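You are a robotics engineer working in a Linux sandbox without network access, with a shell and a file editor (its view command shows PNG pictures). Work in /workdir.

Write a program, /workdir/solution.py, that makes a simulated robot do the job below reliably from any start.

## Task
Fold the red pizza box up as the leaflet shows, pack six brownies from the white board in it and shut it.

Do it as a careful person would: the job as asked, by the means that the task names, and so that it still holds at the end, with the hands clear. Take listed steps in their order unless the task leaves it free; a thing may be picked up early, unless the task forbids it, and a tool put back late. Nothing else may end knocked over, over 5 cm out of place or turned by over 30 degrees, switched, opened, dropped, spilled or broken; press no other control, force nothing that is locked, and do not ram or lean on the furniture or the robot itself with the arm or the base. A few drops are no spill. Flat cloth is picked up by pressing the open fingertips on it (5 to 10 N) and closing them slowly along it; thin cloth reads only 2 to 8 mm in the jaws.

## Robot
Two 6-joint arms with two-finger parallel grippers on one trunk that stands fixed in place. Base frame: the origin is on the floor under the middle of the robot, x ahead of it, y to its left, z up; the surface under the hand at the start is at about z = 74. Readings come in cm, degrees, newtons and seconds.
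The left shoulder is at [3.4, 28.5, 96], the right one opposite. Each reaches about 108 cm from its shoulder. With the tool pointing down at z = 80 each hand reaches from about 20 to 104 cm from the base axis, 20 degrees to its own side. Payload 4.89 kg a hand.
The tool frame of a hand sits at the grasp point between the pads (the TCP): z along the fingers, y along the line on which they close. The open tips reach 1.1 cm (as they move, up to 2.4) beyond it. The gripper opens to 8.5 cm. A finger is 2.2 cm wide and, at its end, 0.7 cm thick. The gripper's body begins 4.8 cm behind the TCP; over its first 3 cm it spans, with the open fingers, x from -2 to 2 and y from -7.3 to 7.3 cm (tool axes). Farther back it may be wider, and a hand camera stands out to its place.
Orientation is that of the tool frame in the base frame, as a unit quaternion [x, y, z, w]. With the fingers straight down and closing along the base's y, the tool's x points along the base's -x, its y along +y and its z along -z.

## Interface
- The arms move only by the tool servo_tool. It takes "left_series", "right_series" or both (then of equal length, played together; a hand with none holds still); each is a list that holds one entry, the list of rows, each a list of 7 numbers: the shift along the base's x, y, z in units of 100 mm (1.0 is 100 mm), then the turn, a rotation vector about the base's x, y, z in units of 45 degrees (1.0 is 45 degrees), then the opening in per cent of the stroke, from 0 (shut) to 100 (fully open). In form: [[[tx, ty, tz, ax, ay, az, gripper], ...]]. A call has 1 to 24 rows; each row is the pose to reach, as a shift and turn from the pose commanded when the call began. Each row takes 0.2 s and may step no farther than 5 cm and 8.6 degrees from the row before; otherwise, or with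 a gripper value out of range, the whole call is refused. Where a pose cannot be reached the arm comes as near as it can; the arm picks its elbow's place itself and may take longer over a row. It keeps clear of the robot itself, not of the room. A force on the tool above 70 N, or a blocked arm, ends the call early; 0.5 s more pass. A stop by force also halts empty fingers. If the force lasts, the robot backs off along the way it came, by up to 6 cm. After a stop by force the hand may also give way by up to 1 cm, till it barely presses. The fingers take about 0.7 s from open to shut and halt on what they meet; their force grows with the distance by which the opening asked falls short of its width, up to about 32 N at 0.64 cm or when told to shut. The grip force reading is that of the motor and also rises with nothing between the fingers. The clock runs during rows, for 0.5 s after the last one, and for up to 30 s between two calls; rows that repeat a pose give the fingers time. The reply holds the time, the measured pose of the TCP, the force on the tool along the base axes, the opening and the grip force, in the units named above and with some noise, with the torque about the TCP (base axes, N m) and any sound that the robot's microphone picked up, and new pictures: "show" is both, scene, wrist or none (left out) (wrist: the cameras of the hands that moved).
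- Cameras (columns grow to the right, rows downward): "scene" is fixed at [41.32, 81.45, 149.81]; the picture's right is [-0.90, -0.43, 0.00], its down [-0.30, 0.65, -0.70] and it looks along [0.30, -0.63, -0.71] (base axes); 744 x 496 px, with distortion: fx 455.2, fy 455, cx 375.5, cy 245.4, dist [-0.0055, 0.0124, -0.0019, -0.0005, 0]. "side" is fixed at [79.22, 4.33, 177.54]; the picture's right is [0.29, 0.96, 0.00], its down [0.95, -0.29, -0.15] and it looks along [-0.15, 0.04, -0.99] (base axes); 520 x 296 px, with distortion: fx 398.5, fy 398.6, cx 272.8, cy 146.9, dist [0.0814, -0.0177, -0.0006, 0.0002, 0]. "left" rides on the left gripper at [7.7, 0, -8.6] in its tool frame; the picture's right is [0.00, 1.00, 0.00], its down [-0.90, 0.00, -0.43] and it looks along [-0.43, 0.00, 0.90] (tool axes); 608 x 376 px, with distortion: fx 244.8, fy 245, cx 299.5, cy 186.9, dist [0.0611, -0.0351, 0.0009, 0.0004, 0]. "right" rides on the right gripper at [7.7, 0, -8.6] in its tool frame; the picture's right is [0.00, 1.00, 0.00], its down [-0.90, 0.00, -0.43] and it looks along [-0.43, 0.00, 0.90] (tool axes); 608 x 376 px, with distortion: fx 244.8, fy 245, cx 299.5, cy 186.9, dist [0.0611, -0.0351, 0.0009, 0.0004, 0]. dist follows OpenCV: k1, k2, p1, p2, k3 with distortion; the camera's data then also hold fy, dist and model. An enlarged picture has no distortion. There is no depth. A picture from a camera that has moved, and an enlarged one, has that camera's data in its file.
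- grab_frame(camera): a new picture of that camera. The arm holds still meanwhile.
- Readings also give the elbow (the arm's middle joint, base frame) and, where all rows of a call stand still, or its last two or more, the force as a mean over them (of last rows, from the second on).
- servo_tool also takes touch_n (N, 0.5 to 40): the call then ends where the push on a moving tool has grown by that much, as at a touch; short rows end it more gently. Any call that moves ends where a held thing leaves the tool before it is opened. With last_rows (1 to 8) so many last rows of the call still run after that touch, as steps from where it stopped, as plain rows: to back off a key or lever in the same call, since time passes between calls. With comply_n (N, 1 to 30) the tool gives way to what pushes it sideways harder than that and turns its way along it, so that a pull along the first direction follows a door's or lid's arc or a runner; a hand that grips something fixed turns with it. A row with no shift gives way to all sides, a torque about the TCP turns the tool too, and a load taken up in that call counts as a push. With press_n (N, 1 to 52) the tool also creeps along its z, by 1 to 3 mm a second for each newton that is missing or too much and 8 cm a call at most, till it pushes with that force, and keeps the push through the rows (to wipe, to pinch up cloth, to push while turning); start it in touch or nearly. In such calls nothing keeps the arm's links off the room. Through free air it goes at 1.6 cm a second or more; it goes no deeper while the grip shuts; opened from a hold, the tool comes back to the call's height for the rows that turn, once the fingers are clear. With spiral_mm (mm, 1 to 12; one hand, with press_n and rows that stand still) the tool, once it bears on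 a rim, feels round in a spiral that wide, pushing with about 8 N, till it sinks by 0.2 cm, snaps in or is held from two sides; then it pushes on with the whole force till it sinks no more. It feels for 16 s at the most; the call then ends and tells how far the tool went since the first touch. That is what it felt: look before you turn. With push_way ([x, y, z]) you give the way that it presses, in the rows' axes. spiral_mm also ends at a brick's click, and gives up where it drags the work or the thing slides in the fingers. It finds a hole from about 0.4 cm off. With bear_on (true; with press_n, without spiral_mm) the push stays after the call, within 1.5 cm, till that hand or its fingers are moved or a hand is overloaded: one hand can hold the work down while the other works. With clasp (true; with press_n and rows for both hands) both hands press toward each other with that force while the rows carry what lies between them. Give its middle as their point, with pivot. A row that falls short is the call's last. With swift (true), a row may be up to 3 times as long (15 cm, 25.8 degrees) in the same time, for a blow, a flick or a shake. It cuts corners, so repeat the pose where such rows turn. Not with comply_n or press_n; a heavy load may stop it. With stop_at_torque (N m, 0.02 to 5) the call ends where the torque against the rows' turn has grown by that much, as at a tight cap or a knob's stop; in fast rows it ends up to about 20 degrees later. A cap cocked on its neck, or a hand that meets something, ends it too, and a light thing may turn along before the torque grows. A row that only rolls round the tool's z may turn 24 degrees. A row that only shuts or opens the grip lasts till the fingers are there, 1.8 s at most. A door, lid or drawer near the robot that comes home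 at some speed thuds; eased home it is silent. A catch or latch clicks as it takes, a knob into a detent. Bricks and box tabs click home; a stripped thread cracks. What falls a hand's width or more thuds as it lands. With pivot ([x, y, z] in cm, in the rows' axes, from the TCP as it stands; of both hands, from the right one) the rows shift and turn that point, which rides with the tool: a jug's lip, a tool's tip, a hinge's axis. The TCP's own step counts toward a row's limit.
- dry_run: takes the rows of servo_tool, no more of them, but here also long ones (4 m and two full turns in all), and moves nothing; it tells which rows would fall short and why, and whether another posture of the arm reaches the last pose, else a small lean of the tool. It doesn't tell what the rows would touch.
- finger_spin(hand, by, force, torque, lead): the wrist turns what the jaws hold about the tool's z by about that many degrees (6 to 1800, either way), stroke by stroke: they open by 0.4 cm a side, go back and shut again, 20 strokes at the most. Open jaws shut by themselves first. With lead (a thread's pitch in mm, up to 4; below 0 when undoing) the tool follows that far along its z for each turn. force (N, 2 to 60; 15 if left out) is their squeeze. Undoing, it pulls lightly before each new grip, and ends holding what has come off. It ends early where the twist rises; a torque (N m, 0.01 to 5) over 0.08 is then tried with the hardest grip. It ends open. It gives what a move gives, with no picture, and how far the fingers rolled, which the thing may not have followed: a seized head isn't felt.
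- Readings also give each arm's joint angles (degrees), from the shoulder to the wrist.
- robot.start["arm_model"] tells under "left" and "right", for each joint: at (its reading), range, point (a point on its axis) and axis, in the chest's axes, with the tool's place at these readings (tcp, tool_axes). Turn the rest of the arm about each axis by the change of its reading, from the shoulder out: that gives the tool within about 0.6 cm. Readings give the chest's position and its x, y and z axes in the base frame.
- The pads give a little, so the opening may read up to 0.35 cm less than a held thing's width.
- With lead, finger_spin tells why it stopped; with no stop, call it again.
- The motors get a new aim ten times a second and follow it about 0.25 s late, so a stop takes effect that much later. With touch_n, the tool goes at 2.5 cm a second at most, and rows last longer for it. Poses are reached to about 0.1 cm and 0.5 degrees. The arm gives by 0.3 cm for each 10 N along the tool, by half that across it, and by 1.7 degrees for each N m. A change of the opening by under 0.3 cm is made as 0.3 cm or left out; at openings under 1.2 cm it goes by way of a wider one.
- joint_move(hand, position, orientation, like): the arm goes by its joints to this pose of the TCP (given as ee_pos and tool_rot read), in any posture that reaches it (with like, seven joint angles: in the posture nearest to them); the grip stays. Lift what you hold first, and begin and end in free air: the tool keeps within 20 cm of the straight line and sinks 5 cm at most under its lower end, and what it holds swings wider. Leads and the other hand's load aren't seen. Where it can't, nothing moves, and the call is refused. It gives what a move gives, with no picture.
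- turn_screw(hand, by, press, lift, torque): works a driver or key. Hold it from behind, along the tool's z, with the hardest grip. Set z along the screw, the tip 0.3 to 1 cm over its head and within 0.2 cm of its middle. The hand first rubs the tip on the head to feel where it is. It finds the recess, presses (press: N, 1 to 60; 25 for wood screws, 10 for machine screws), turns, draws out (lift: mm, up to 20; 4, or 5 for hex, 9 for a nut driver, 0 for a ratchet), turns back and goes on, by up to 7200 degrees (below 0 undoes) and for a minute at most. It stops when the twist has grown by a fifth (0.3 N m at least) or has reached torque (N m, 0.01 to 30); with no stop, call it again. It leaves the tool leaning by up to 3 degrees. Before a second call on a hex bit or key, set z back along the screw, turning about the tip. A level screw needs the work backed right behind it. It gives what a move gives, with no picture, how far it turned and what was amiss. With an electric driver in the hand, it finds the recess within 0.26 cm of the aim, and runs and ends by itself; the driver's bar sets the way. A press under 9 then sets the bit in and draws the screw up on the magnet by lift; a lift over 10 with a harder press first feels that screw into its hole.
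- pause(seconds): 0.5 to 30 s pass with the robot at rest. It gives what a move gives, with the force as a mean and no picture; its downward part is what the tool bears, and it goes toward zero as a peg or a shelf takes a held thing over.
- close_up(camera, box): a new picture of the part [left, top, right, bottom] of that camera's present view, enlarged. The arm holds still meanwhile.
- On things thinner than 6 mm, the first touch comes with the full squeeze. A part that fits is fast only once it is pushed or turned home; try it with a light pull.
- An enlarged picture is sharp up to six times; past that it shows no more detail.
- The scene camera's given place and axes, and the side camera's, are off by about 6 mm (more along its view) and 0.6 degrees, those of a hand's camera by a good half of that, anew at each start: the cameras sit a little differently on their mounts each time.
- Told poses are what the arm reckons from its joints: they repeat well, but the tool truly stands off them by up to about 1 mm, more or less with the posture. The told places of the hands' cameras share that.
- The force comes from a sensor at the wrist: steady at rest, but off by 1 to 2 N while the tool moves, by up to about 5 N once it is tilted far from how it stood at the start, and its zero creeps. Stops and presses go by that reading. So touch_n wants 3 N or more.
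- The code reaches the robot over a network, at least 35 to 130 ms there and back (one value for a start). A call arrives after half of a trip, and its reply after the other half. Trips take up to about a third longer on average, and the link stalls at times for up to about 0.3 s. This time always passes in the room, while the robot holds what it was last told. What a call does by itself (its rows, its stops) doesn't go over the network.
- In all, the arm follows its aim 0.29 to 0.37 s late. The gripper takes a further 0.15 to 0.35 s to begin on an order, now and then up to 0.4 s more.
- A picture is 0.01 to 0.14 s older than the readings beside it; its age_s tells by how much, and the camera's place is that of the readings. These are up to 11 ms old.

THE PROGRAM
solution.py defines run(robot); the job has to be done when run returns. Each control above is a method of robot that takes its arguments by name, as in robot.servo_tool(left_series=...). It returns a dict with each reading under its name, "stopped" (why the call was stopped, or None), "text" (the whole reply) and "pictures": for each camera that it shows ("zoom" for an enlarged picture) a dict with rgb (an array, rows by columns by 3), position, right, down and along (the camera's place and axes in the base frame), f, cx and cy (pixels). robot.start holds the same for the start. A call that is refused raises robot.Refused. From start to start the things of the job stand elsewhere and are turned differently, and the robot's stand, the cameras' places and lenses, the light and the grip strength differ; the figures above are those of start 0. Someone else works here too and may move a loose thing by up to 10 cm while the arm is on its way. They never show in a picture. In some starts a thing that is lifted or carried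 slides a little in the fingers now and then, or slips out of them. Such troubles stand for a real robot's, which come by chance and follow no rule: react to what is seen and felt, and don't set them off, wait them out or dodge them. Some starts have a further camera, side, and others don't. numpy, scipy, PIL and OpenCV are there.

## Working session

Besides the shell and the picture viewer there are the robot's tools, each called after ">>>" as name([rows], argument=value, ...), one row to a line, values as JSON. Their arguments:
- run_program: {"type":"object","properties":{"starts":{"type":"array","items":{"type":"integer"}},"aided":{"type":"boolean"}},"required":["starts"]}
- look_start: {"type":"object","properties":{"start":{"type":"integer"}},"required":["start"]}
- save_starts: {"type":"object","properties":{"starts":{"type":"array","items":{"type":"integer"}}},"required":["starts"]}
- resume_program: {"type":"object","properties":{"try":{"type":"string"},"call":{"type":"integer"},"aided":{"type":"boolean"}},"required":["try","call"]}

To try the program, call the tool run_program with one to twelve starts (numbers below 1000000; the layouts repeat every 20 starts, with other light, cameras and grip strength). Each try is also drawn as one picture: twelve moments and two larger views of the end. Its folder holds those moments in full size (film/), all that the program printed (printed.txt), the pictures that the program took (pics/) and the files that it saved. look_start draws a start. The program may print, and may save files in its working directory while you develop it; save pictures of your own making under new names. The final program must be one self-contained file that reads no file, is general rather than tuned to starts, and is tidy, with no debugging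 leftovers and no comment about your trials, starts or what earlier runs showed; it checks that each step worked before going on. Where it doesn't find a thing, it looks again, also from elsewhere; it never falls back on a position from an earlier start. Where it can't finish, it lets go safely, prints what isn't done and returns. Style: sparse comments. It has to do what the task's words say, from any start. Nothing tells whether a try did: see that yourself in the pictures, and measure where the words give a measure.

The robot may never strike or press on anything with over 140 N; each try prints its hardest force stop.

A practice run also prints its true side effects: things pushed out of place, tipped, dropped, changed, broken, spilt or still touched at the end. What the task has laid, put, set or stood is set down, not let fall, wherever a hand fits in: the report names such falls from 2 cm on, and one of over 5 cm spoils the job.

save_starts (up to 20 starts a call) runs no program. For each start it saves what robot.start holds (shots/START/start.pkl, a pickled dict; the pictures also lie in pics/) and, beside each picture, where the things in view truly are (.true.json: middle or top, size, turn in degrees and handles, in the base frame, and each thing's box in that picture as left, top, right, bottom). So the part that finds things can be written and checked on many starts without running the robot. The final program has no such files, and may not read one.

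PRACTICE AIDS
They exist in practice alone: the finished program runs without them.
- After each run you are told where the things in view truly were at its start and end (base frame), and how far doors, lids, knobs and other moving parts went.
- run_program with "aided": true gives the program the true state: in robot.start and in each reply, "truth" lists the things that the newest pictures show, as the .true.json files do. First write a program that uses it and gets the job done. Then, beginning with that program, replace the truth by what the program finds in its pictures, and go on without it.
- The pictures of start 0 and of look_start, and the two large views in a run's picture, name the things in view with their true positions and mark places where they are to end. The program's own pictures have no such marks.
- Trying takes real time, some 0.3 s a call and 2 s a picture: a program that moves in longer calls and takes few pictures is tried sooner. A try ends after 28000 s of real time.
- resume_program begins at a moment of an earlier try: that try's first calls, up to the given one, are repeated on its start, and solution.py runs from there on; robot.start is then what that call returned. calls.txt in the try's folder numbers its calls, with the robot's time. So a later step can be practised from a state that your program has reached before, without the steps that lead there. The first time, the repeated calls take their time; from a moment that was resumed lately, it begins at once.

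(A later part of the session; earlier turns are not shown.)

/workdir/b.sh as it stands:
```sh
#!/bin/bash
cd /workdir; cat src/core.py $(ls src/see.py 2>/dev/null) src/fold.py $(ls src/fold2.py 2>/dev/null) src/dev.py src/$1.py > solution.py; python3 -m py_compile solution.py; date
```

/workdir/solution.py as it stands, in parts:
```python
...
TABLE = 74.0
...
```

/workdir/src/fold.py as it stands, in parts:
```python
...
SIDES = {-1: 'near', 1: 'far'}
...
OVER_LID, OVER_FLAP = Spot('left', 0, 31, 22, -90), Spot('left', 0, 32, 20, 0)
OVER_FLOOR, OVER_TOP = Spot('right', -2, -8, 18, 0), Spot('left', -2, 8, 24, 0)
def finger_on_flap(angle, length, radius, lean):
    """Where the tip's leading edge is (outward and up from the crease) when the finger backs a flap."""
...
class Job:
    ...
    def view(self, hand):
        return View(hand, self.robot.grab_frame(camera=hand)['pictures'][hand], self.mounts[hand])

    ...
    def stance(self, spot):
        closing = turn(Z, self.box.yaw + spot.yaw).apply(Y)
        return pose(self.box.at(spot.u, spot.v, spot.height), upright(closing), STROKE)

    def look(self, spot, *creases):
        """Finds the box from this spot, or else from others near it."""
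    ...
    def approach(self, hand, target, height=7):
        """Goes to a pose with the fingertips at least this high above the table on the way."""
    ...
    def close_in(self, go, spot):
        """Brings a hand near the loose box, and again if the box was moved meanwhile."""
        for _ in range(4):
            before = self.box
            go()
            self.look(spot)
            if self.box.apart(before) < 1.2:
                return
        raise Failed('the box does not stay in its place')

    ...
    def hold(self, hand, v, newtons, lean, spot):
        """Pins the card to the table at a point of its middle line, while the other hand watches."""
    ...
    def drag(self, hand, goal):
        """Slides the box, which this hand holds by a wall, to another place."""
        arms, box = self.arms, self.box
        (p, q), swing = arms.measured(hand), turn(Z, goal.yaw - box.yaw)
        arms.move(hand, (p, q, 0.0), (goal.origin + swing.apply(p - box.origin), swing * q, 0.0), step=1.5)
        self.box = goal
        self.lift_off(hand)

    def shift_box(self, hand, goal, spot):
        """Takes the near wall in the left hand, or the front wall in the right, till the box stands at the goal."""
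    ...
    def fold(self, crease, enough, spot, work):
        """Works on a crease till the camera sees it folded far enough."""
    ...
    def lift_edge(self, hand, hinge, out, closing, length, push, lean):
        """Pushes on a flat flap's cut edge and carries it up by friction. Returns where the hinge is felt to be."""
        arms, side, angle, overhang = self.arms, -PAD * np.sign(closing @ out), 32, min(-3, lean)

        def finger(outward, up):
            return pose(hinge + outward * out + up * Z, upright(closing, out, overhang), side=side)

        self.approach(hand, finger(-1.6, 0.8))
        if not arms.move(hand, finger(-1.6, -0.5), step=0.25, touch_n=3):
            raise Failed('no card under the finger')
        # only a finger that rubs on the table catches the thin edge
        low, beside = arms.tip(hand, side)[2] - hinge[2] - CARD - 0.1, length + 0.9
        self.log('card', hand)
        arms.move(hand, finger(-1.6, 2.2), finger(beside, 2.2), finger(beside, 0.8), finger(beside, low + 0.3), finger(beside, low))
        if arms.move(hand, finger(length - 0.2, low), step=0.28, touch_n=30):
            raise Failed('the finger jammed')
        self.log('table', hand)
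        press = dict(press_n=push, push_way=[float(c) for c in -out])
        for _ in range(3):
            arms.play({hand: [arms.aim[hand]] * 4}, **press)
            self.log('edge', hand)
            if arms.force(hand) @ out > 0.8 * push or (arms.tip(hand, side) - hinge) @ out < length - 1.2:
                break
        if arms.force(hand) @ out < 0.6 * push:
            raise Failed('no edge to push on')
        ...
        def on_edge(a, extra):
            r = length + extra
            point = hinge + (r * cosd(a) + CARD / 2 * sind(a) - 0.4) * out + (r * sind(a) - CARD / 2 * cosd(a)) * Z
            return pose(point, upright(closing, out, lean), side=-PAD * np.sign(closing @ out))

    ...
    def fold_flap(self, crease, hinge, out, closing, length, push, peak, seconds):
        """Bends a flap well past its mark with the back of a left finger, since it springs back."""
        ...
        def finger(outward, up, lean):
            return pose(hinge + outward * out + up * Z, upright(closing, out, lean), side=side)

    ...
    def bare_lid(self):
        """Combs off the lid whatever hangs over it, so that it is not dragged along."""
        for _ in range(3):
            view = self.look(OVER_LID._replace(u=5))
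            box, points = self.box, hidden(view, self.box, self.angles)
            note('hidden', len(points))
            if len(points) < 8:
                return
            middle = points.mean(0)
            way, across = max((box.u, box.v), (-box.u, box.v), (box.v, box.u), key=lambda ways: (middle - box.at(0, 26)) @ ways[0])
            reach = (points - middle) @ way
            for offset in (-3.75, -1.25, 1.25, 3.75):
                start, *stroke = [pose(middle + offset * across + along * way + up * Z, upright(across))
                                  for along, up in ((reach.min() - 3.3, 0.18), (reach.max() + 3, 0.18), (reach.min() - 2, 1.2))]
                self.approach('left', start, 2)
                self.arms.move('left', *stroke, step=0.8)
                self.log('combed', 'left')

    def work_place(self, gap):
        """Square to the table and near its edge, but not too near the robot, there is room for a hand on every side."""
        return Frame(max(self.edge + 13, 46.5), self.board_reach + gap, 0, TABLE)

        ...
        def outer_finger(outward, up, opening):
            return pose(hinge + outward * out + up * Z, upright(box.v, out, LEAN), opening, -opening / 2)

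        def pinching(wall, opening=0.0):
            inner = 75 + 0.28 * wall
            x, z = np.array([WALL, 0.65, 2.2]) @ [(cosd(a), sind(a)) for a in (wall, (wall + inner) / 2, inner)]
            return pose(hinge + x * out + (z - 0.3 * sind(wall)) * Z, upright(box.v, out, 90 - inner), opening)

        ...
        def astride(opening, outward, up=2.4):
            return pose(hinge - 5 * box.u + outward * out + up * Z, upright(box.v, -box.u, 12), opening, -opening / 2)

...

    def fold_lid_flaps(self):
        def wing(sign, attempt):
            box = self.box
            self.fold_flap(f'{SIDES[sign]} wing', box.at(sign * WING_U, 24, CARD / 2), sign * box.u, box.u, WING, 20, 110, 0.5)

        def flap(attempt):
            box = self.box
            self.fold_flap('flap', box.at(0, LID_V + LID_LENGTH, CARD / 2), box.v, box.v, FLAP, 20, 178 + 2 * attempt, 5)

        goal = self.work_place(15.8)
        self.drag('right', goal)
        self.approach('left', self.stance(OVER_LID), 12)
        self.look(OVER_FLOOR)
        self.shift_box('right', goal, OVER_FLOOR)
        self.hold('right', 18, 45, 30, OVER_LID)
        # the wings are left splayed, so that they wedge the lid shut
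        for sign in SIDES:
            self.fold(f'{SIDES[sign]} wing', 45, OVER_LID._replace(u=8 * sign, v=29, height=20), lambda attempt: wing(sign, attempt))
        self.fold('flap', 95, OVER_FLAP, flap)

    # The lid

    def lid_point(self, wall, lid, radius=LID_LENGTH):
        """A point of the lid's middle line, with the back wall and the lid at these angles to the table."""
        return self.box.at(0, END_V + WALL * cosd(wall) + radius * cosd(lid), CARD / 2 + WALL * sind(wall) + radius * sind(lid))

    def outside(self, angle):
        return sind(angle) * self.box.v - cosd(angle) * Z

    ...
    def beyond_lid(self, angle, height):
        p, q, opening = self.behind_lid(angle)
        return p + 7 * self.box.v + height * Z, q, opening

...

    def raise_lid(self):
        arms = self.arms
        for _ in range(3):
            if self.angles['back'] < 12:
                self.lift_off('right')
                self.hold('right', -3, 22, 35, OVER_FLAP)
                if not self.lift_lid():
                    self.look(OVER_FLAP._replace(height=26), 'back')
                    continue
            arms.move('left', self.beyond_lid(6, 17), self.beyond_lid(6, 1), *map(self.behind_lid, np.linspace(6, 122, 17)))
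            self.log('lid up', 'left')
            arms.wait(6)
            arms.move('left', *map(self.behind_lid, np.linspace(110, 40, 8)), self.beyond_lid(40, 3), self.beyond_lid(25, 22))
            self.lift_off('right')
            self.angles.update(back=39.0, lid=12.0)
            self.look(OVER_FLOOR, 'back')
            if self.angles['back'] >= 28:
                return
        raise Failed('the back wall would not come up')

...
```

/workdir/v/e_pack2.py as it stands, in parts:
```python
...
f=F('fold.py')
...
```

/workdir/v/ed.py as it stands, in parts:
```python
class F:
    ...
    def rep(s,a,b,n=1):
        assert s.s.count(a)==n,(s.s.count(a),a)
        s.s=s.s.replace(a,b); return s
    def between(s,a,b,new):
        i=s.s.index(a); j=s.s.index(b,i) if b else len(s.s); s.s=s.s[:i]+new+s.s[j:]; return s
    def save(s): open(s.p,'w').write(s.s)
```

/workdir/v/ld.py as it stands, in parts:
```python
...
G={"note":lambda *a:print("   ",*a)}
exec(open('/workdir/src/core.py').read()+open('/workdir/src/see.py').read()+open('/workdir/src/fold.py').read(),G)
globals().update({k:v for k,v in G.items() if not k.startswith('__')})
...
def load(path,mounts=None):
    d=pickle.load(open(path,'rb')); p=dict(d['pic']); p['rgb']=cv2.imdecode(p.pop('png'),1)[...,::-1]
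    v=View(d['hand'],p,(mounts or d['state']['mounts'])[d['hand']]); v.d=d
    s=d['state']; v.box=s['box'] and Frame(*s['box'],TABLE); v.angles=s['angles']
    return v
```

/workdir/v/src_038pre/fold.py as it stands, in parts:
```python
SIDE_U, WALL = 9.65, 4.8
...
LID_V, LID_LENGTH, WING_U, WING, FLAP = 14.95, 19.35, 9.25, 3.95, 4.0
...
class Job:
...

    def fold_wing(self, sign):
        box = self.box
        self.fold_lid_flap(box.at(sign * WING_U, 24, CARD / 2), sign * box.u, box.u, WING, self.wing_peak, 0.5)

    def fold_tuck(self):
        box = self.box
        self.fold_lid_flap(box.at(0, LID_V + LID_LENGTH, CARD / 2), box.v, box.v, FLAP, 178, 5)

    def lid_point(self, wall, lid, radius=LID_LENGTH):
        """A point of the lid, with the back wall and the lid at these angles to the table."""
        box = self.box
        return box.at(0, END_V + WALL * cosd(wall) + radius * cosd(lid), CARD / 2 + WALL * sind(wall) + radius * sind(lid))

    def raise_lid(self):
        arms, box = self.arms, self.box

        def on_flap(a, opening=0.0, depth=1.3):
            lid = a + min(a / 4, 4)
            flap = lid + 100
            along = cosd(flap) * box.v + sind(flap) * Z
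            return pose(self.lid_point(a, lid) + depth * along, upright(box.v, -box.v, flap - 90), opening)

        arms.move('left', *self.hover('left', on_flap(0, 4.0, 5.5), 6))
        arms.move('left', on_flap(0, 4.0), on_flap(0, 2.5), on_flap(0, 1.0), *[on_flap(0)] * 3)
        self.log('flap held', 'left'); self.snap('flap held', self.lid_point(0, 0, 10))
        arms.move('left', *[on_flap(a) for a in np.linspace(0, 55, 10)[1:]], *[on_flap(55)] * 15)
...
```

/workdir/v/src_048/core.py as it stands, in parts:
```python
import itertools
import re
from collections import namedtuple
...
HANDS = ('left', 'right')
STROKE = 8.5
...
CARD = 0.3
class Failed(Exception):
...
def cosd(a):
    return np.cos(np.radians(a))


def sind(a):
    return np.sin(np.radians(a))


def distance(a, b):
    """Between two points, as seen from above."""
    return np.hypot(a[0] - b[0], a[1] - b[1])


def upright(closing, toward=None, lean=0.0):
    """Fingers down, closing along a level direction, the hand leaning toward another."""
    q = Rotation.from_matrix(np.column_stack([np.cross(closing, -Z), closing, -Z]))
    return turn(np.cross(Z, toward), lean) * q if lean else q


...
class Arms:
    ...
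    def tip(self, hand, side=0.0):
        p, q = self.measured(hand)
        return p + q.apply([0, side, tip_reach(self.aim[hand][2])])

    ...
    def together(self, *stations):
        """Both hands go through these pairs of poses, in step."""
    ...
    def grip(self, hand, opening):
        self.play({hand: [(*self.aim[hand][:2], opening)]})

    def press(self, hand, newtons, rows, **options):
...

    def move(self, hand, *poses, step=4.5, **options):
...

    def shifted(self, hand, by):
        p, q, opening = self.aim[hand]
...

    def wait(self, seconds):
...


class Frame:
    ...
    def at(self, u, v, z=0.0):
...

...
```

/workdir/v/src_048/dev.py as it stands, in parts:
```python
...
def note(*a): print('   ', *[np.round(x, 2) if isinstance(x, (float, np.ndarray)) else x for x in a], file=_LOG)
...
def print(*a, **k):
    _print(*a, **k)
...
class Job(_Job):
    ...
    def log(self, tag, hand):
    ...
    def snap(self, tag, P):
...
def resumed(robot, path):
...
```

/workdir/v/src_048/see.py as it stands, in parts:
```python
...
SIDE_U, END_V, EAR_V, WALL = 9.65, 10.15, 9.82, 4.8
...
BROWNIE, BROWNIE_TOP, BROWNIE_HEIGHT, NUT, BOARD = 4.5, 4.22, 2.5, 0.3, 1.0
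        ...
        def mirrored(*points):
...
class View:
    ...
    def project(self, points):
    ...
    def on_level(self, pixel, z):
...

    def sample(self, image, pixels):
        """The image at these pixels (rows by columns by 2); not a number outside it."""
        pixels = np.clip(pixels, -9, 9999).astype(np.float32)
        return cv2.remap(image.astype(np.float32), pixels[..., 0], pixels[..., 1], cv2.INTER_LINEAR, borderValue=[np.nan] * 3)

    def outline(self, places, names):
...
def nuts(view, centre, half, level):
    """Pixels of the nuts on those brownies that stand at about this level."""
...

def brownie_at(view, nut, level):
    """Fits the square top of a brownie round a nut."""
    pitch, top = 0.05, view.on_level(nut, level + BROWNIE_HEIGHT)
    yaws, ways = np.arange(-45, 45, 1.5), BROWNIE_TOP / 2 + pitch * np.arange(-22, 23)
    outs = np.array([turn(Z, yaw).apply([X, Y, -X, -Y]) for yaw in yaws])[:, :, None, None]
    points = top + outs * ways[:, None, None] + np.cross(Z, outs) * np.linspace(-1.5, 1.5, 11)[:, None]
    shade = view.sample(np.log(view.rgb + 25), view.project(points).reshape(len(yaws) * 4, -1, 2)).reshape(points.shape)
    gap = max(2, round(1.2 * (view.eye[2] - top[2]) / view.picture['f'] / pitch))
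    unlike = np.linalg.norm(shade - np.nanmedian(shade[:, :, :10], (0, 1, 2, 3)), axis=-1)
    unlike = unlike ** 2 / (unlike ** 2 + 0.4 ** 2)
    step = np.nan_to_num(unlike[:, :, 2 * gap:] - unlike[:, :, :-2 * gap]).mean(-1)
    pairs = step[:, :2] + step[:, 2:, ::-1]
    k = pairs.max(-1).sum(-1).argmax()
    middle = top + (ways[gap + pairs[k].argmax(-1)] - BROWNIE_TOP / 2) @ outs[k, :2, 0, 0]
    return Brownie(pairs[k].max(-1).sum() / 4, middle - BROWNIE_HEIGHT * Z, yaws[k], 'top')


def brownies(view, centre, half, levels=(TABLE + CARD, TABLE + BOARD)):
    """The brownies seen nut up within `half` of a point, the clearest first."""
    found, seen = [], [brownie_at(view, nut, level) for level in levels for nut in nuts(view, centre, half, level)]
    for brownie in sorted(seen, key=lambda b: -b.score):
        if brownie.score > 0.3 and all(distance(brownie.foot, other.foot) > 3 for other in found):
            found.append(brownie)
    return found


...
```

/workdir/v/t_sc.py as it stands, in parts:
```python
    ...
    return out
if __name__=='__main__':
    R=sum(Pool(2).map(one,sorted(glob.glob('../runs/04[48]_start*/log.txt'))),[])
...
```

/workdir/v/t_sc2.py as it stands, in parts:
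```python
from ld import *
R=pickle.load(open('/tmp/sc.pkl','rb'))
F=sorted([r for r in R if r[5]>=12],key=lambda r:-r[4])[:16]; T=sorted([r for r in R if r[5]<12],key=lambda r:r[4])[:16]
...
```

View /tmp/m.png

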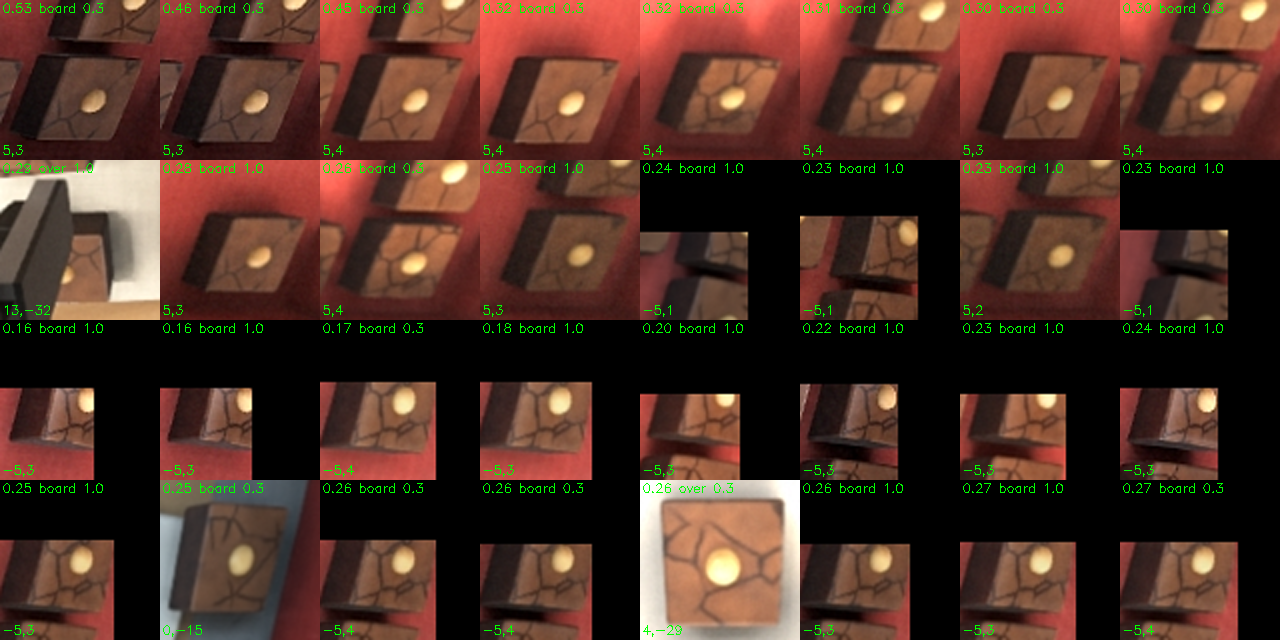

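```bash
cd /workdir/v && cat > t_sc3.py <<'E'
from ld import *
import inspect
from multiprocessing import Pool
R=pickle.load(open('/tmp/sc.pkl','rb'))
src=open('/workdir/src/see.py').read(); src=src[src.index('def brownie_at'):src.index('def brownies')]
def variant(scale,grey,off=25):
    s=src.replace("0.4 ** 2",f"{scale} ** 2").replace("view.rgb + 25",f"view.rgb + {off}")
    s=s.replace("    unlike = np.linalg.norm(shade",f"    shade -= {grey} * shade.mean(-1, keepdims=True)\n    unlike = np.linalg.norm(shade")
    g=dict(G); exec(s,g); return g['brownie_at']
V=[(0.4,0),(0.3,0),(0.3,0.4),(0.22,0.5),(0.2,0.7),(0.3,0.4,12)]
FN=[variant(*a) for a in V]
def one(path):
    v=load(path); out=[]
    T=[np.array(x['centre']) for x in v.d['truth'] if x['name']=='brownie']
    for r in R:
        if r[0]!=path: continue
        inbox=abs(r[6][0])<9 and abs(r[6][1])<9
        if r[1]!='box' and inbox: continue
        t=min(T,key=lambda x:np.linalg.norm(v.project(x+1.55*Z)-r[3])) if r[5]<12 else None
        if t is not None and abs(t[2]-1.22-r[2])>0.4: continue
        bs=[f(v,r[3],r[2]) for f in FN]
        out.append((r[1],t is not None,[b.score for b in bs],[distance(b.foot,t) if t is not None else 0 for b in bs]))
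    return out
if __name__=='__main__':
    O=sum(Pool(2).map(one,sorted({r[0] for r in R})),[])
    for k,a in enumerate(V):
        print(a)
        for kind in ('box','board','over'):
            t=np.array([(o[2][k],o[3][k]) for o in O if o[0]==kind and o[1]]); f=np.array([o[2][k] for o in O if o[0]==kind and not o[1]])
            print('   ',kind,np.sort(t[:,0])[:6],'false',np.sort(f)[::-1][:5],'err',np.percentile(t[:,1],[50,95,100]))
E
time python3 t_sc3.py 2>&1 | grep -v Warn
```

```text
(0.4, 0)
    box [0.29 0.31 0.31 0.32 0.33 0.33] false [0.18 0.16 0.09 0.08 0.07] err [0.32 0.51 0.61]
    board [0.34 0.36 0.38 0.38 0.39 0.4 ] false [0.22 0.22 0.21 0.21 0.21] err [0.2  0.42 1.13]
    over [0.29 0.35 0.37 0.37 0.37 0.37] false [0.29 0.22 0.21 0.2  0.19] err [0.18 0.39 0.6 ]
(0.3, 0)
    box [0.33 0.34 0.37 0.38 0.38 0.38] false [0.18 0.17 0.1  0.08 0.08] err [0.32 0.51 0.61]
    board [0.36 0.4  0.44 0.44 0.47 0.47] false [0.23 0.22 0.22 0.22 0.21] err [0.21 0.42 1.13]
    over [0.34 0.37 0.38 0.39 0.39 0.4 ] false [0.31 0.24 0.23 0.21 0.2 ] err [0.19 0.4  0.62]
(0.3, 0.4)
    box [0.25 0.26 0.28 0.29 0.29 0.29] false [0.18 0.15 0.08 0.07 0.06] err [0.32 0.51 0.67]
    board [0.32 0.33 0.37 0.37 0.37 0.39] false [0.21 0.21 0.2  0.2  0.2 ] err [0.2  0.42 1.13]
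    over [0.32 0.33 0.34 0.35 0.36 0.36] false [0.26 0.19 0.19 0.19 0.18] err [0.18 0.4  0.62]
(0.22, 0.5)
    box [0.27 0.29 0.32 0.32 0.32 0.32] false [0.18 0.15 0.08 0.07 0.07] err [0.32 0.51 0.61]
    board [0.35 0.39 0.41 0.41 0.43 0.43] false [0.22 0.21 0.21 0.2  0.2 ] err [0.2  0.42 0.7 ]
    over [0.36 0.36 0.36 0.37 0.38 0.38] false [0.27 0.21 0.2  0.2  0.2 ] err [0.17 0.41 0.62]
(0.2, 0.7)
    box [0.23 0.23 0.23 0.24 0.24 0.24] false [0.18 0.16 0.07 0.07 0.06] err [0.32 0.5  0.67]
    board [0.29 0.35 0.36 0.36 0.36 0.37] false [0.2  0.2  0.19 0.19 0.19] err [0.21 0.42 0.7 ]
    over [0.29 0.31 0.32 0.33 0.33 0.34] false [0.22 0.2  0.19 0.17 0.17] err [0.17 0.41 0.62]
(0.3, 0.4, 12)
    box [0.29 0.32 0.33 0.33 0.34 0.34] false [0.18 0.15 0.08 0.07 0.07] err [0.32 0.51 0.61]
    board [0.34 0.35 0.39 0.4  0.4  0.41] false [0.22 0.22 0.21 0.2  0.2 ] err [0.2  0.42 1.13]
    over [0.34 0.35 0.35 0.36 0.37 0.37] false [0.28 0.2  0.2  0.2  0.19] err [0.18 0.4  0.62]
real	2m4.217s
user	2m54.039s
sys	1m0.528s
```

```bash
cd /workdir && cat > /tmp/e.py <<'E'
import sys; sys.path.insert(0,'v')
from ed import F
f=F('see.py')
f.rep("0.4 ** 2","0.3 ** 2").rep("brownie.score > 0.3 ","brownie.score > 0.24 ").save()
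f=F('fold.py')
f.rep("32, min(-3, lean)","32, min(-5, lean)")
f.rep("""        if arms.move(hand, finger(length - 0.2, low), step=0.28, touch_n=30):
            raise Failed('the finger jammed')
""","""        for eased in (0, 0.06, 0.1):
            if not arms.move(hand, finger(length - 0.2, low + eased), step=0.28, touch_n=30):
                break
            note('JAM', eased)
""")
f.save()
E
python3 /tmp/e.py; grep -B3 -A1 "pressed l tip=\[ 5.5" runs/048_start33/log.txt | cut -c1-60; awk '$2>248 && $2<262' runs/048_start33/calls.txt; grep "look#2[5-8]" runs/048_start33/log.txt | cut -c1-40
```

```text
250 pinched r tip=[-4.91 -9.89  2.49] F=[-0.3 -3.7 11.3] op=
    [3] pinched: NFE=90 top=49 inner=124 front=91 FFE=90 NW=
252 bearing r tip=[-4.86 -9.94  2.36] F=[-1.3 -8.5 24.7] op=
255 pressed l tip=[ 5.56 -9.61  5.05] F=[-13.9   4.3  48.7] 
268 look#28 r [47.52  2.39] 0.0 q=106/115=0.92 d=0.05 err=[ 
136 249.5 s servo_tool
137 249.6 s close_up
138 251.5 s servo_tool
139 253.0 s servo_tool
140 255.3 s servo_tool
141 256.8 s servo_tool
142 258.3 s servo_tool
143 260.6 s servo_tool
196 look#25 r [47.61 11.56] 0.1 q=134/14
212 look#26 r [47.6  11.94] 0.1 q=128/14
225 look#27 r [47.64 11.84] 0.1 q=103/14
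268 look#28 r [47.52  2.39] 0.0 q=106/11
```

```bash
cd /workdir && cat > src/p1.py <<'E'


def main(robot):
    job = resumed(robot, '/workdir/runs/048_start33/view027.pkl'); arms = job.arms
    arms.aim['right'] = (*arms.aim['right'][:2], 0.0); arms.aim['left'] = (*arms.aim['left'][:2], 0.0)
    P = job.box.at(0, -10, 3)
    def show(tag):
        job.log(tag, 'left'); job.snap(tag, P)
    show('start')
    for k in range(3):
        arms.press('left', 52, 8); show('again')
    arms.press('left', 45, 4)
    arms.move('left', arms.shifted('left', 2 * Z)); show('up')
    arms.wait(3); show('later')
    arms.grip('right', 3); show('opened')
    arms.move('left', arms.shifted('left', -2.5 * Z), step=0.45, touch_n=5)
    arms.press('left', 52, 8); show('free press')
    arms.press('left', 45, 4)
    arms.move('left', arms.shifted('left', 2 * Z)); show('up')
E
./b.sh p1
```

```text
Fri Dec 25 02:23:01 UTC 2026
```

>>> resume_program(try="048_start33", call=140, aided=true)

```text
start 33: the program ran to its end; ended at 276 s after 21 calls; force stops 0; side effects: none; picture: runs/051_start33/film.png
truly, at the start (base frame, cm): red pizza box middle [52.8, 15.4, 74.2], turned -17.0 degrees; brownie middle [45.3, -19.1, 76.2], turned 75.0 degrees; red pizza box inside top [52.8, 15.5, 74.3], turned -17.0 degrees; brownie middle [59.2, -30.5, 76.2], turned 73.0 degrees; brownie middle [43.6, -26.9, 76.2], turned 72.0 degrees; brownie middle [51.4, -28.7, 76.2], turned 82.0 degrees; brownie middle [53.1, -20.9, 76.2], turned 79.0 degrees; brownie middle [60.9, -22.7, 76.2], turned 80.0 degrees; skinning box front clip middle [52.0, -40.1, 74.6], turned to 0.0 degrees (shut 0.0, open 90.0); skinning box lid middle [52.0, -47.5, 75.7], turned -180.0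 degrees; skinning box right clip middle [41.7, -47.5, 74.6], turned to 0.0 degrees (shut 0.0, open 90.0); skinning box left clip middle [62.4, -47.5, 74.6], turned to 0.0 degrees (shut 0.0, open 90.0); skinning box back clip middle [52.0, -54.8, 74.6], turned to 0.0 degrees (shut 0.0, open 90.0); white board middle [52.3, -24.8, 74.5], turned -103.0 degrees; leaflet middle [79.6, 7.1, 87.3], turned -93.0 degrees; red pizza box right side middle [64.4, 11.9, 74.2], turned to -0.0 degrees (shut 90.0, open 0.0)
truly, at the end (base frame, cm): red pizza box middle [47.8, 11.8, 74.2], turned 0.0 degrees; brownie middle [45.3, -19.1, 76.2], turned 75.0 degrees; red pizza box inside top [47.8, 11.9, 74.3], turned 0.0 degrees; brownie middle [59.2, -30.5, 76.2], turned 73.0 degrees; brownie middle [43.6, -26.9, 76.2], turned 72.0 degrees; brownie middle [51.4, -28.7, 76.2], turned 82.0 degrees; brownie middle [53.1, -20.9, 76.2], turned 79.0 degrees; brownie middle [60.9, -22.7, 76.2], turned 80.0 degrees; red pizza box left front ear middle [41.0, 2.0, 76.6], turned to 89.6 degrees (shut 90.0, open 0.0); red pizza box right front ear middle [54.5, 1.9, 76.6], turned to 89.6 degrees (shut 90.0, open 0.0); red pizza box inner wall middle [47.7, 2.2, 76.5], turned to 85.4 degrees (shut 90.0, open 0.0); red pizza box front wall middle [47.7, 1.6, 76.6], turned to 89.5 degrees (shut 90.0, open 0.0); red pizza box wall top middle [47.7, 1.9, 78.9], turned to 95.0 degrees (shut 90.0, open 0.0); red pizza box left side middle [38.2, 11.8, 76.6], turned to 89.8 degrees (shut 90.0, open 0.0); red pizza box right side middle [57.5, 11.7, 76.6], turned to 89.8 degrees (shut 90.0, open 0.0); red pizza box right back ear middle [54.8, 21.5, 76.6], turned to 90.6 degrees (shut 90.0, open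 0.0)
truly, parts that move: skinning box front clip turns from 0 (shut) to 90 (open) degrees: 0 at the start, 0 to 0 on the way, 0 at the end; skinning box right clip turns from 0 (shut) to 90 (open) degrees: 0 at the start, 0 to 0 on the way, 0 at the end; skinning box left clip turns from 0 (shut) to 90 (open) degrees: 0 at the start, 0 to 0 on the way, 0 at the end; skinning box back clip turns from 0 (shut) to 90 (open) degrees: 0 at the start, 0 to 0 on the way, 0 at the end; red pizza box right side turns from 90 (shut) to 0 (open) degrees: -0 at the start, -0 to 130.3 on the way, 89.8 at the end; red pizza box right front ear turns from 90 (shut) to 0 (open) degrees: -0 at the start, -0 to 135.5 on the way, 89.6 at the end; red pizza box right back ear turns from 90 (shut) to 0 (open) degrees: -0 at the start, -0 to 159.1 on the way, 90.6 at the end; red pizza box left back ear turns from 90 (shut) to 0 (open) degrees: 0 at the start, 0 to 158.1 on the way, 90.4 at the end
```

```bash
cd /workdir; cut -c1-150 runs/051_start33/log.txt
```

```text
255 start l tip=[ 5.61 -9.74  5.06] F=[-13.9   4.3  48.7] op=0.0 gf=28.9 oF=[ 1. -9. 25.]  heard: click, click
    [1] start: NFE=90 FFE=90 top=82 inner=99 front=90 FW=89 NW=89 FBE=91 ([47.7, 11.8, 74.2], 0.0, 0)
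258 again l tip=[ 5.64 -9.73  4.93] F=[-14.7   7.5  53. ] op=0.0 gf=28.6 oF=[ 2. -8. 24.] 
    [2] again: NFE=90 FFE=90 top=92 inner=89 front=90 FW=89 NW=89 FBE=91 ([47.7, 11.8, 74.3], 0.0, 1)
260 again l tip=[ 5.66 -9.74  4.9 ] F=[-12.5   4.7  51.2] op=0.0 gf=28.6 oF=[ 2. -6. 23.] 
    [3] again: NFE=90 FFE=90 top=94 front=90 inner=86 FW=90 NW=90 FBE=91 ([47.8, 11.8, 74.2], 0.0, 1)
262 again l tip=[ 5.67 -9.75  4.9 ] F=[-12.1   4.9  50.7] op=0.0 gf=29.1 oF=[ 2. -7. 25.] 
    [4] again: NFE=90 FFE=90 top=94 front=90 inner=86 FW=90 NW=90 FBE=91 ([47.8, 11.8, 74.2], 0.0, 0)
265 up l tip=[ 5.65 -9.73  5.03] F=[0.1 0.3 1.1] op=0.0 gf=28.7 oF=[-1. -5. 25.] 
    [5] up: NFE=90 FFE=90 top=94 front=90 inner=86 FW=90 NW=90 FBE=91 ([47.8, 11.8, 74.2], 0.0, 0)
268 later l tip=[ 5.62 -9.74  5.06] F=[-0.1 -0.2  0.7] op=0.0 gf=28.7 oF=[-2. -3. 25.] 
    [6] later: NFE=90 FFE=90 top=94 front=90 inner=86 FW=90 NW=90 FBE=91 ([47.8, 11.8, 74.2], 0.0, 0)
270 opened l tip=[ 5.64 -9.73  5.05] F=[ 0.3 -0.   1.4] op=0.0 gf=28.7 oF=[-0.  1.  0.] 
    [7] opened: NFE=90 FFE=90 front=89 inner=86 top=93 NW=90 FW=90 FBE=91 ([47.8, 11.8, 74.2], 0.0, 0)
274 free press l tip=[ 5.67 -9.85  4.9 ] F=[-10.5   3.7  52.5] op=0.0 gf=28.8 oF=[-0.  1.  0.] 
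    [8] free press: NFE=90 FFE=90 inner=85 front=90 top=95 NW=90 FW=90 FBE=91 ([47.8, 11.8, 74.3], 0.0, 1)
276 up l tip=[ 5.69 -9.75  5.01] F=[0.2 0.4 0.8] op=0.0 gf=28.5 oF=[-0.  1.  0.] 
    [9] up: NFE=90 FFE=90 inner=85 front=90 top=95 NW=90 FW=90 FBE=91 ([47.8, 11.8, 74.2], 0.0, 0)
```

```bash
cd /workdir && cat > /tmp/e.py <<'E'
import sys; sys.path.insert(0,'v')
from ed import F
f=F('fold.py')
f.rep("""        for _ in range(4):
            arms.press('left', 52, 8)
            self.log('pressed', 'left')
            if arms.clicks >= 2 and arms.tip('left')[2] < TABLE + WALL + 0.3:
                break
""","""        for _ in range(4):
            clicked = arms.clicks >= 2  # they click a little short of home
            arms.press('left', 52, 10)
            self.log('pressed', 'left')
            if clicked:
                break
""")
f.between("    def fold_lid_flaps(self):","    # The lid",'''    def fold_wing(self, sign):
        """Leaves the wing splayed, so that it wedges the lid shut."""
        def work(_):
            box = self.box
            self.fold_flap(name, box.at(sign * WING_U, 24, CARD / 2), sign * box.u, box.u, WING, 20, 110, 0.5)

        name = f'{SIDES[sign]} wing'
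        self.fold(name, 45, OVER_LID._replace(u=8 * sign, v=29, height=20), work)

    def fold_lid_flaps(self):
        def work(attempt):
            box = self.box
            self.fold_flap('flap', box.at(0, LID_V + LID_LENGTH, CARD / 2), box.v, box.v, FLAP, 20, 178 + 2 * attempt, 5)

        goal = self.work_place(15.8)
        self.drag('right', goal)
        self.approach('left', self.stance(OVER_LID), 12)
        self.look(OVER_FLOOR)
        self.shift_box('right', goal, OVER_FLOOR)
        self.hold('right', 18, 45, 30, OVER_LID)
        for sign in SIDES:
            self.fold_wing(sign)
        self.fold('flap', 95, OVER_FLAP, work)

''')
f.save()
f=F('core.py')
f.rep("import itertools\n",'"""Folds the red pizza box as its leaflet shows, packs six brownies in it and shuts it. Units: cm, degrees, newtons."""\nimport itertools\n').save()
E
python3 /tmp/e.py; cat > final.py <<'E'
import re,ast,sys
text=''.join(open(f'/workdir/src/{n}.py').read() for n in ('core','see','fold'))
lines=[l for l in text.split('\n') if not re.match(r'\s*(self\.(log|snap|compare)|note)\(',l)]
text='\n'.join(lines); tree=ast.parse(text)
open(sys.argv[1] if len(sys.argv)>1 else '/workdir/solution.py','w').write(text)
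loads=[n.id for n in ast.walk(tree) if isinstance(n,ast.Name) and isinstance(n.ctx,ast.Load)]+[n.attr for n in ast.walk(tree) if isinstance(n,ast.Attribute) and isinstance(n.ctx,ast.Load)]
for n in ast.walk(tree):
    if isinstance(n,(ast.FunctionDef,ast.ClassDef)) and n.name not in loads and n.name not in('run','__init__'): print('unused def',n.name)
    if isinstance(n,ast.Attribute) and isinstance(n.ctx,ast.Store) and n.attr not in loads: print('unused attr',n.attr)
    if isinstance(n,ast.FunctionDef):
        L={m.id for m in ast.walk(n) if isinstance(m,ast.Name) and isinstance(m.ctx,ast.Load)}
        for m in ast.walk(n):
            if isinstance(m,ast.Name) and isinstance(m.ctx,ast.Store) and m.id not in L and m.id!='_': print('unused var',n.name,m.id)
        for a in n.args.args:
            if a.arg not in L and a.arg!='_': print('unused arg',n.name,a.arg)
for n in tree.body:
    if isinstance(n,ast.Assign):
        for m in ast.walk(n.targets[0]):
            if isinstance(m,ast.Name) and m.id not in loads: print('unused const',m.id)
print(len(lines),'lines; over 125:',[(i+1,len(l)) for i,l in enumerate(lines) if len(l)>125])
E
python3 final.py /tmp/final.py; awk 'length>125{print FILENAME":"FNR": "$0}' /tmp/final.py | cut -c15-
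```

```text
unused arg sample self
1359 lines; over 125: [(223, 137), (224, 162), (225, 154), (226, 155), (227, 127), (319, 126), (411, 134), (476, 126), (610, 126), (628, 128), (772, 132), (804, 138), (822, 134), (842, 131), (846, 128), (907, 144), (962, 127), (1022, 128), (1065, 126)]
223:             (f'{side} wall', 'floor', (s * SIDE_U, 0), (s, 0), mirrored((SIDE_U, -EAR_V), (rim, -EAR_V), (rim, EAR_V), (SIDE_U, EAR_V))),
224:             (f'{side} front ear', f'{side} wall', (0, -EAR_V), (0, -1), mirrored((9.95, -EAR_V), (14.3, -EAR_V), (14.3, -13.85), (13.3, -15.85), (9.95, -15.85))),
225:             (f'{side} back ear', f'{side} wall', (0, EAR_V), (0, 1), mirrored((9.95, EAR_V), (14.3, EAR_V), (14.3, 13.35), (13.3, 15.35), (9.95, 15.35))),
226:             (f'{side} wing', 'lid', (s * WING_U, 0), (s, 0), mirrored((WING_U, 15.5), (10.7, 16.2), (12, 17.7), (13.2, 20), (13.2, 32.1), (WING_U, 33.6))),
227:             (f'{side} tab', 'inner', (0, -20.35), (0, -1), mirrored((3.7, -20.35), (7, -20.35), (6.8, -20.65), (3.9, -20.65)))]
319:         return cv2.remap(image.astype(np.float32), pixels[..., 0], pixels[..., 1], cv2.INTER_LINEAR, borderValue=[np.nan] * 3)
411:     return np.stack([*np.meshgrid(centre[0] + ticks, centre[1] + ticks, indexing='ij'), np.full((len(ticks),) * 2, TABLE + CARD)], -1)
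476:     r, g, b = cv2.GaussianBlur(np.nan_to_num(view.sample(view.rgb, pixels), nan=255), (0, 0), 0.22 / pitch).transpose(2, 0, 1)
610:             self.approach(spot.hand, self.stance(spot._replace(u=spot.u + du, v=spot.v + away * dv, height=spot.height + up)))
628:             arms.together({hand: (np.array([44 + dx, y + dy, level]), upright(Y), STROKE) for hand, y in zip(HANDS, (28, -18))})
772:         arms.move(hand, finger(-1.6, 2.2), finger(beside, 2.2), finger(beside, 0.8), finger(beside, low + 0.3), finger(beside, low))
804:         self.arms.move(hand, *[on_edge(a, -0.25) for a in (42, 52, 62, 72, 82, 82)], on_edge(68, 0.6), on_edge(45, 1.3), on_edge(35, 2.0))
822:         arms.move('left', *[finger(*finger_on_flap(a, length, length - 1.2, lean), lean) for a, lean in zip(angles, leans)], step=1.0)
842:             way, across = max((box.u, box.v), (-box.u, box.v), (box.v, box.u), key=lambda ways: (middle - box.at(0, 26)) @ ways[0])
846:                                   for along, up in ((reach.min() - 3.3, 0.18), (reach.max() + 3, 0.18), (reach.min() - 2, 1.2))]
907:         arms.move('right', outer_finger(8.5, 1.4, 6.0), outer_finger(7.2, 1.8, 4.5), outer_finger(6.5, 2.2, 2.5), pinching(0, 1.0), pinching(0))
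962:         arms.move('left', finger('left', 6, -5, 5), finger('left', 6, -4.5, 8), (p + 1.5 * Z, leaning, 0.0), (p, leaning, 0.0))
1022:         return self.box.at(0, END_V + WALL * cosd(wall) + radius * cosd(lid), CARD / 2 + WALL * sind(wall) + radius * sind(lid))
1065:             arms.move('left', *map(self.behind_lid, np.linspace(110, 40, 8)), self.beyond_lid(40, 3), self.beyond_lid(25, 22))
```

```bash
cd /workdir && awk 'length>120 && length<=125{print FNR": "$0}' /tmp/final.py
```

```text
311:         lens = np.array([[picture['f'], 0, picture['cx']], [0, picture.get('fy', picture['f']), picture['cy']], [0, 0, 1]])
626:         arms.together({hand: (np.append(p[:2], max(level, p[2])), q, opening) for hand, (p, q, opening) in arms.aim.items()})
667:         if poses or np.linalg.norm(target[0] - p) > 0.8 or (target[1] * q.inv()).magnitude() > 0.05 or opening != target[2]:
929:             point = knee + radius * np.array([-sind(a), cosd(a)]) + (CARD / 2 + gap + 1.1 * abs(width @ normal)) * normal
954:         arms.move('right', arms.shifted('right', (hinge[2] + 8.3 - arms.tip('right')[2]) * Z), finger('right', -6, -1, 9),
1006:             self.fold_flap('flap', box.at(0, LID_V + LID_LENGTH, CARD / 2), box.v, box.v, FLAP, 20, 178 + 2 * attempt, 5)
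1063:             arms.move('left', self.beyond_lid(6, 17), self.beyond_lid(6, 1), *map(self.behind_lid, np.linspace(6, 122, 17)))
1081:         """One left finger behind the lid, `inset` from its far edge; the twist brings the other round to the far wing."""
1162:             fingers = brownie.foot + hand(angle).apply([(x - slide, side * y, 0) for x in (-1.1, 0, 1.1) for side in (-1, 1)
1175:         """Brings the open hand over a brownie, and after it if it is moved. Returns it and the hand's slide along it."""
1199:         return [q.inv().apply(view.on_level(nut, level + BROWNIE_HEIGHT) - tip)[:2] for nut in nuts(view, tip, 5.5, level)]
1240:                     arms.move('right', *[arms.shifted('right', up * Z) for up in (min(1, rise), rise) if rise > 0.2], goal,
```

```bash
cd /workdir && cat > /tmp/e.py <<'E'
import sys; sys.path.insert(0,'v')
from ed import F
f=F('see.py')
for a in ("(s * SIDE_U, 0), (s, 0), mirrored((SIDE_U, -EAR_V)","(0, -EAR_V), (0, -1), mirrored(","(0, EAR_V), (0, 1), mirrored(","(s * WING_U, 0), (s, 0), mirrored(","(0, -20.35), (0, -1), mirrored("):
    f.rep(a,a.replace(" mirrored(","\n             mirrored("))
f.rep("""        lens = np.array([[picture['f'], 0, picture['cx']], [0, picture.get('fy', picture['f']), picture['cy']], [0, 0, 1]])
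""","""        fx, fy = picture['f'], picture.get('fy', picture['f'])
        lens = np.array([[fx, 0, picture['cx']], [0, fy, picture['cy']], [0, 0, 1]])
""")
f.rep("    def sample(self, image, pixels):","    @staticmethod\n    def sample(image, pixels):")
f.rep("""        pixels = np.clip(pixels, -9, 9999).astype(np.float32)
        return cv2.remap(image.astype(np.float32), pixels[..., 0], pixels[..., 1], cv2.INTER_LINEAR, borderValue=[np.nan] * 3)
""","""        image, pixels = image.astype(np.float32), np.clip(pixels, -9, 9999).astype(np.float32)
        return cv2.remap(image, pixels[..., 0], pixels[..., 1], cv2.INTER_LINEAR, borderValue=[np.nan] * 3)
""")
f.rep("""    return np.stack([*np.meshgrid(centre[0] + ticks, centre[1] + ticks, indexing='ij'), np.full((len(ticks),) * 2, TABLE + CARD)], -1)
""","""    xs, ys = np.meshgrid(centre[0] + ticks, centre[1] + ticks, indexing='ij')
    return np.stack([xs, ys, np.full_like(xs, TABLE + CARD)], -1)
""")
f.rep("""    r, g, b = cv2.GaussianBlur(np.nan_to_num(view.sample(view.rgb, pixels), nan=255), (0, 0), 0.22 / pitch).transpose(2, 0, 1)
""","""    plan = np.nan_to_num(view.sample(view.rgb, pixels), nan=255)
    r, g, b = cv2.GaussianBlur(plan, (0, 0), 0.22 / pitch).transpose(2, 0, 1)
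""")
f.save()
f=F('fold.py')
f.rep("""            self.approach(spot.hand, self.stance(spot._replace(u=spot.u + du, v=spot.v + away * dv, height=spot.height + up)))
""","""            place = spot._replace(u=spot.u + du, v=spot.v + away * dv, height=spot.height + up)
            self.approach(spot.hand, self.stance(place))
""")
f.rep("""        arms.together({hand: (np.append(p[:2], max(level, p[2])), q, opening) for hand, (p, q, opening) in arms.aim.items()})
""","""        arms.together({hand: arms.shifted(hand, max(0, level - arms.aim[hand][0][2]) * Z) for hand in HANDS})
""")
f.rep("""upright(Y), STROKE) for hand, y in zip(HANDS, (28, -18))})""","""upright(Y), STROKE)
                           for hand, y in zip(HANDS, (28, -18))})""")
f.rep("""        if poses or np.linalg.norm(target[0] - p) > 0.8 or (target[1] * q.inv()).magnitude() > 0.05 or opening != target[2]:
""","""        away = np.linalg.norm(target[0] - p) > 0.8 or (target[1] * q.inv()).magnitude() > 0.05
        if poses or away or opening != target[2]:
""")
f.rep("""finger(beside, 0.8), finger(beside, low + 0.3), finger(beside, low))""","""*[finger(beside, up) for up in (2.2, 0.8, low + 0.3, low)])""")
f.rep("finger(-1.6, 2.2), finger(beside, 2.2), *[","finger(-1.6, 2.2), *[")
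f.rep("""(42, 52, 62, 72, 82, 82)], on_edge(68""","""(42, 52, 62, 72, 82, 82)],
                       on_edge(68""")
f.rep("""        arms.move('left', *[finger(*finger_on_flap(a, length, length - 1.2, lean), lean) for a, lean in zip(angles, leans)], step=1.0)
""","""        arms.move('left', *[finger(*finger_on_flap(a, length, length - 1.2, lean), lean)
                            for a, lean in zip(angles, leans)], step=1.0)
""")
f.rep("""(box.v, box.u), key=lambda""","""(box.v, box.u),
                              key=lambda""")
f.rep("""            reach = (points - middle) @ way
""","""            first, last = np.sort((points - middle) @ way)[[0, -1]]
""")
f.rep("((reach.min() - 3.3, 0.18), (reach.max() + 3, 0.18), (reach.min() - 2, 1.2))","((first - 3.3, 0.18), (last + 3, 0.18), (first - 2, 1.2))")
f.rep("outer_finger(6.5, 2.2, 2.5), pinching(0, 1.0)","outer_finger(6.5, 2.2, 2.5),\n                  pinching(0, 1.0)")
f.rep("""            point = knee + radius * np.array([-sind(a), cosd(a)]) + (CARD / 2 + gap + 1.1 * abs(width @ normal)) * normal
""","""            clear = CARD / 2 + gap + 1.1 * abs(width @ normal)
            point = knee + radius * np.array([-sind(a), cosd(a)]) + clear * normal
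""")
f.rep("""* Z), finger('right', -6, -1, 9),
                  astride(8, 2.0, 8.5)""","""* Z),
                  finger('right', -6, -1, 9), astride(8, 2.0, 8.5)""")
f.rep("finger('left', 6, -4.5, 8), (p + 1.5 * Z","finger('left', 6, -4.5, 8),\n                  (p + 1.5 * Z")
f.rep("""            box = self.box
            self.fold_flap('flap', box.at(0, LID_V + LID_LENGTH, CARD / 2), box.v, box.v, FLAP, 20, 178 + 2 * attempt, 5)
""","""            hinge = self.box.at(0, LID_V + LID_LENGTH, CARD / 2)
            self.fold_flap('flap', hinge, self.box.v, self.box.v, FLAP, 20, 178 + 2 * attempt, 5)
""")
f.rep("""        return self.box.at(0, END_V + WALL * cosd(wall) + radius * cosd(lid), CARD / 2 + WALL * sind(wall) + radius * sind(lid))
""","""        return self.box.at(0, END_V + WALL * cosd(wall) + radius * cosd(lid),
                           CARD / 2 + WALL * sind(wall) + radius * sind(lid))
""")
f.rep("""    def raise_lid(self):
        arms = self.arms
""","""    def raise_lid(self):
        arms, behind, beyond = self.arms, self.behind_lid, self.beyond_lid
""")
f.rep("self.beyond_lid(6, 17), self.beyond_lid(6, 1), *map(self.behind_lid, ","beyond(6, 17), beyond(6, 1), *map(behind, ")
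f.rep("*map(self.behind_lid, np.linspace(110, 40, 8)), self.beyond_lid(40, 3), self.beyond_lid(25, 22))","*map(behind, np.linspace(110, 40, 8)), beyond(40, 3), beyond(25, 22))")
f.rep("One left finger behind the lid, `inset` from its far edge; the twist brings the other round to the far wing.","One left finger behind the lid, `inset` from its far edge; the twist brings the other to the far wing.")
f.rep("""[(x - slide, side * y, 0) for x in (-1.1, 0, 1.1) for side in (-1, 1)
                                                        for y in np.linspace(2.5, opening / 2 + 1.35, 4)])""","""[
                (x - slide, side * y, 0)
                for x in (-1.1, 0, 1.1) for side in (-1, 1) for y in np.linspace(2.5, opening / 2 + 1.35, 4)])""")
f.rep("Brings the open hand over a brownie, and after it if it is moved. Returns it and the hand's slide along it.","Brings the open hand over a brownie, and after it if it is moved. Returns it and the slide along it.")
f.rep("""        return [q.inv().apply(view.on_level(nut, level + BROWNIE_HEIGHT) - tip)[:2] for nut in nuts(view, tip, 5.5, level)]
""","""        points = [view.on_level(nut, level + BROWNIE_HEIGHT) for nut in nuts(view, tip, 5.5, level)]
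        return [q.inv().apply(point - tip)[:2] for point in points]
""")
f.rep("""                try:
                    arms.move('right', *[arms.shifted('right', up * Z) for up in (min(1, rise), rise) if rise > 0.2], goal,
                              step=step, **options)
""","""                lift = [arms.shifted('right', up * Z) for up in (min(1, rise), rise) if rise > 0.2]
                try:
                    arms.move('right', *lift, goal, step=step, **options)
""")
f.save()
E
python3 /tmp/e.py && python3 final.py /tmp/final.py && awk 'length>120{print FNR": "$0}' /tmp/final.py; ./b.sh m0 && python3 v/mock.py 2>&1 | tail -3; rm -rf v/src_052; cp -r src v/src_052
```

```text
1380 lines; over 125: []
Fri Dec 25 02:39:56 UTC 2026
pack 531 278
shut_lid 567 293
stand_back 568 294
```

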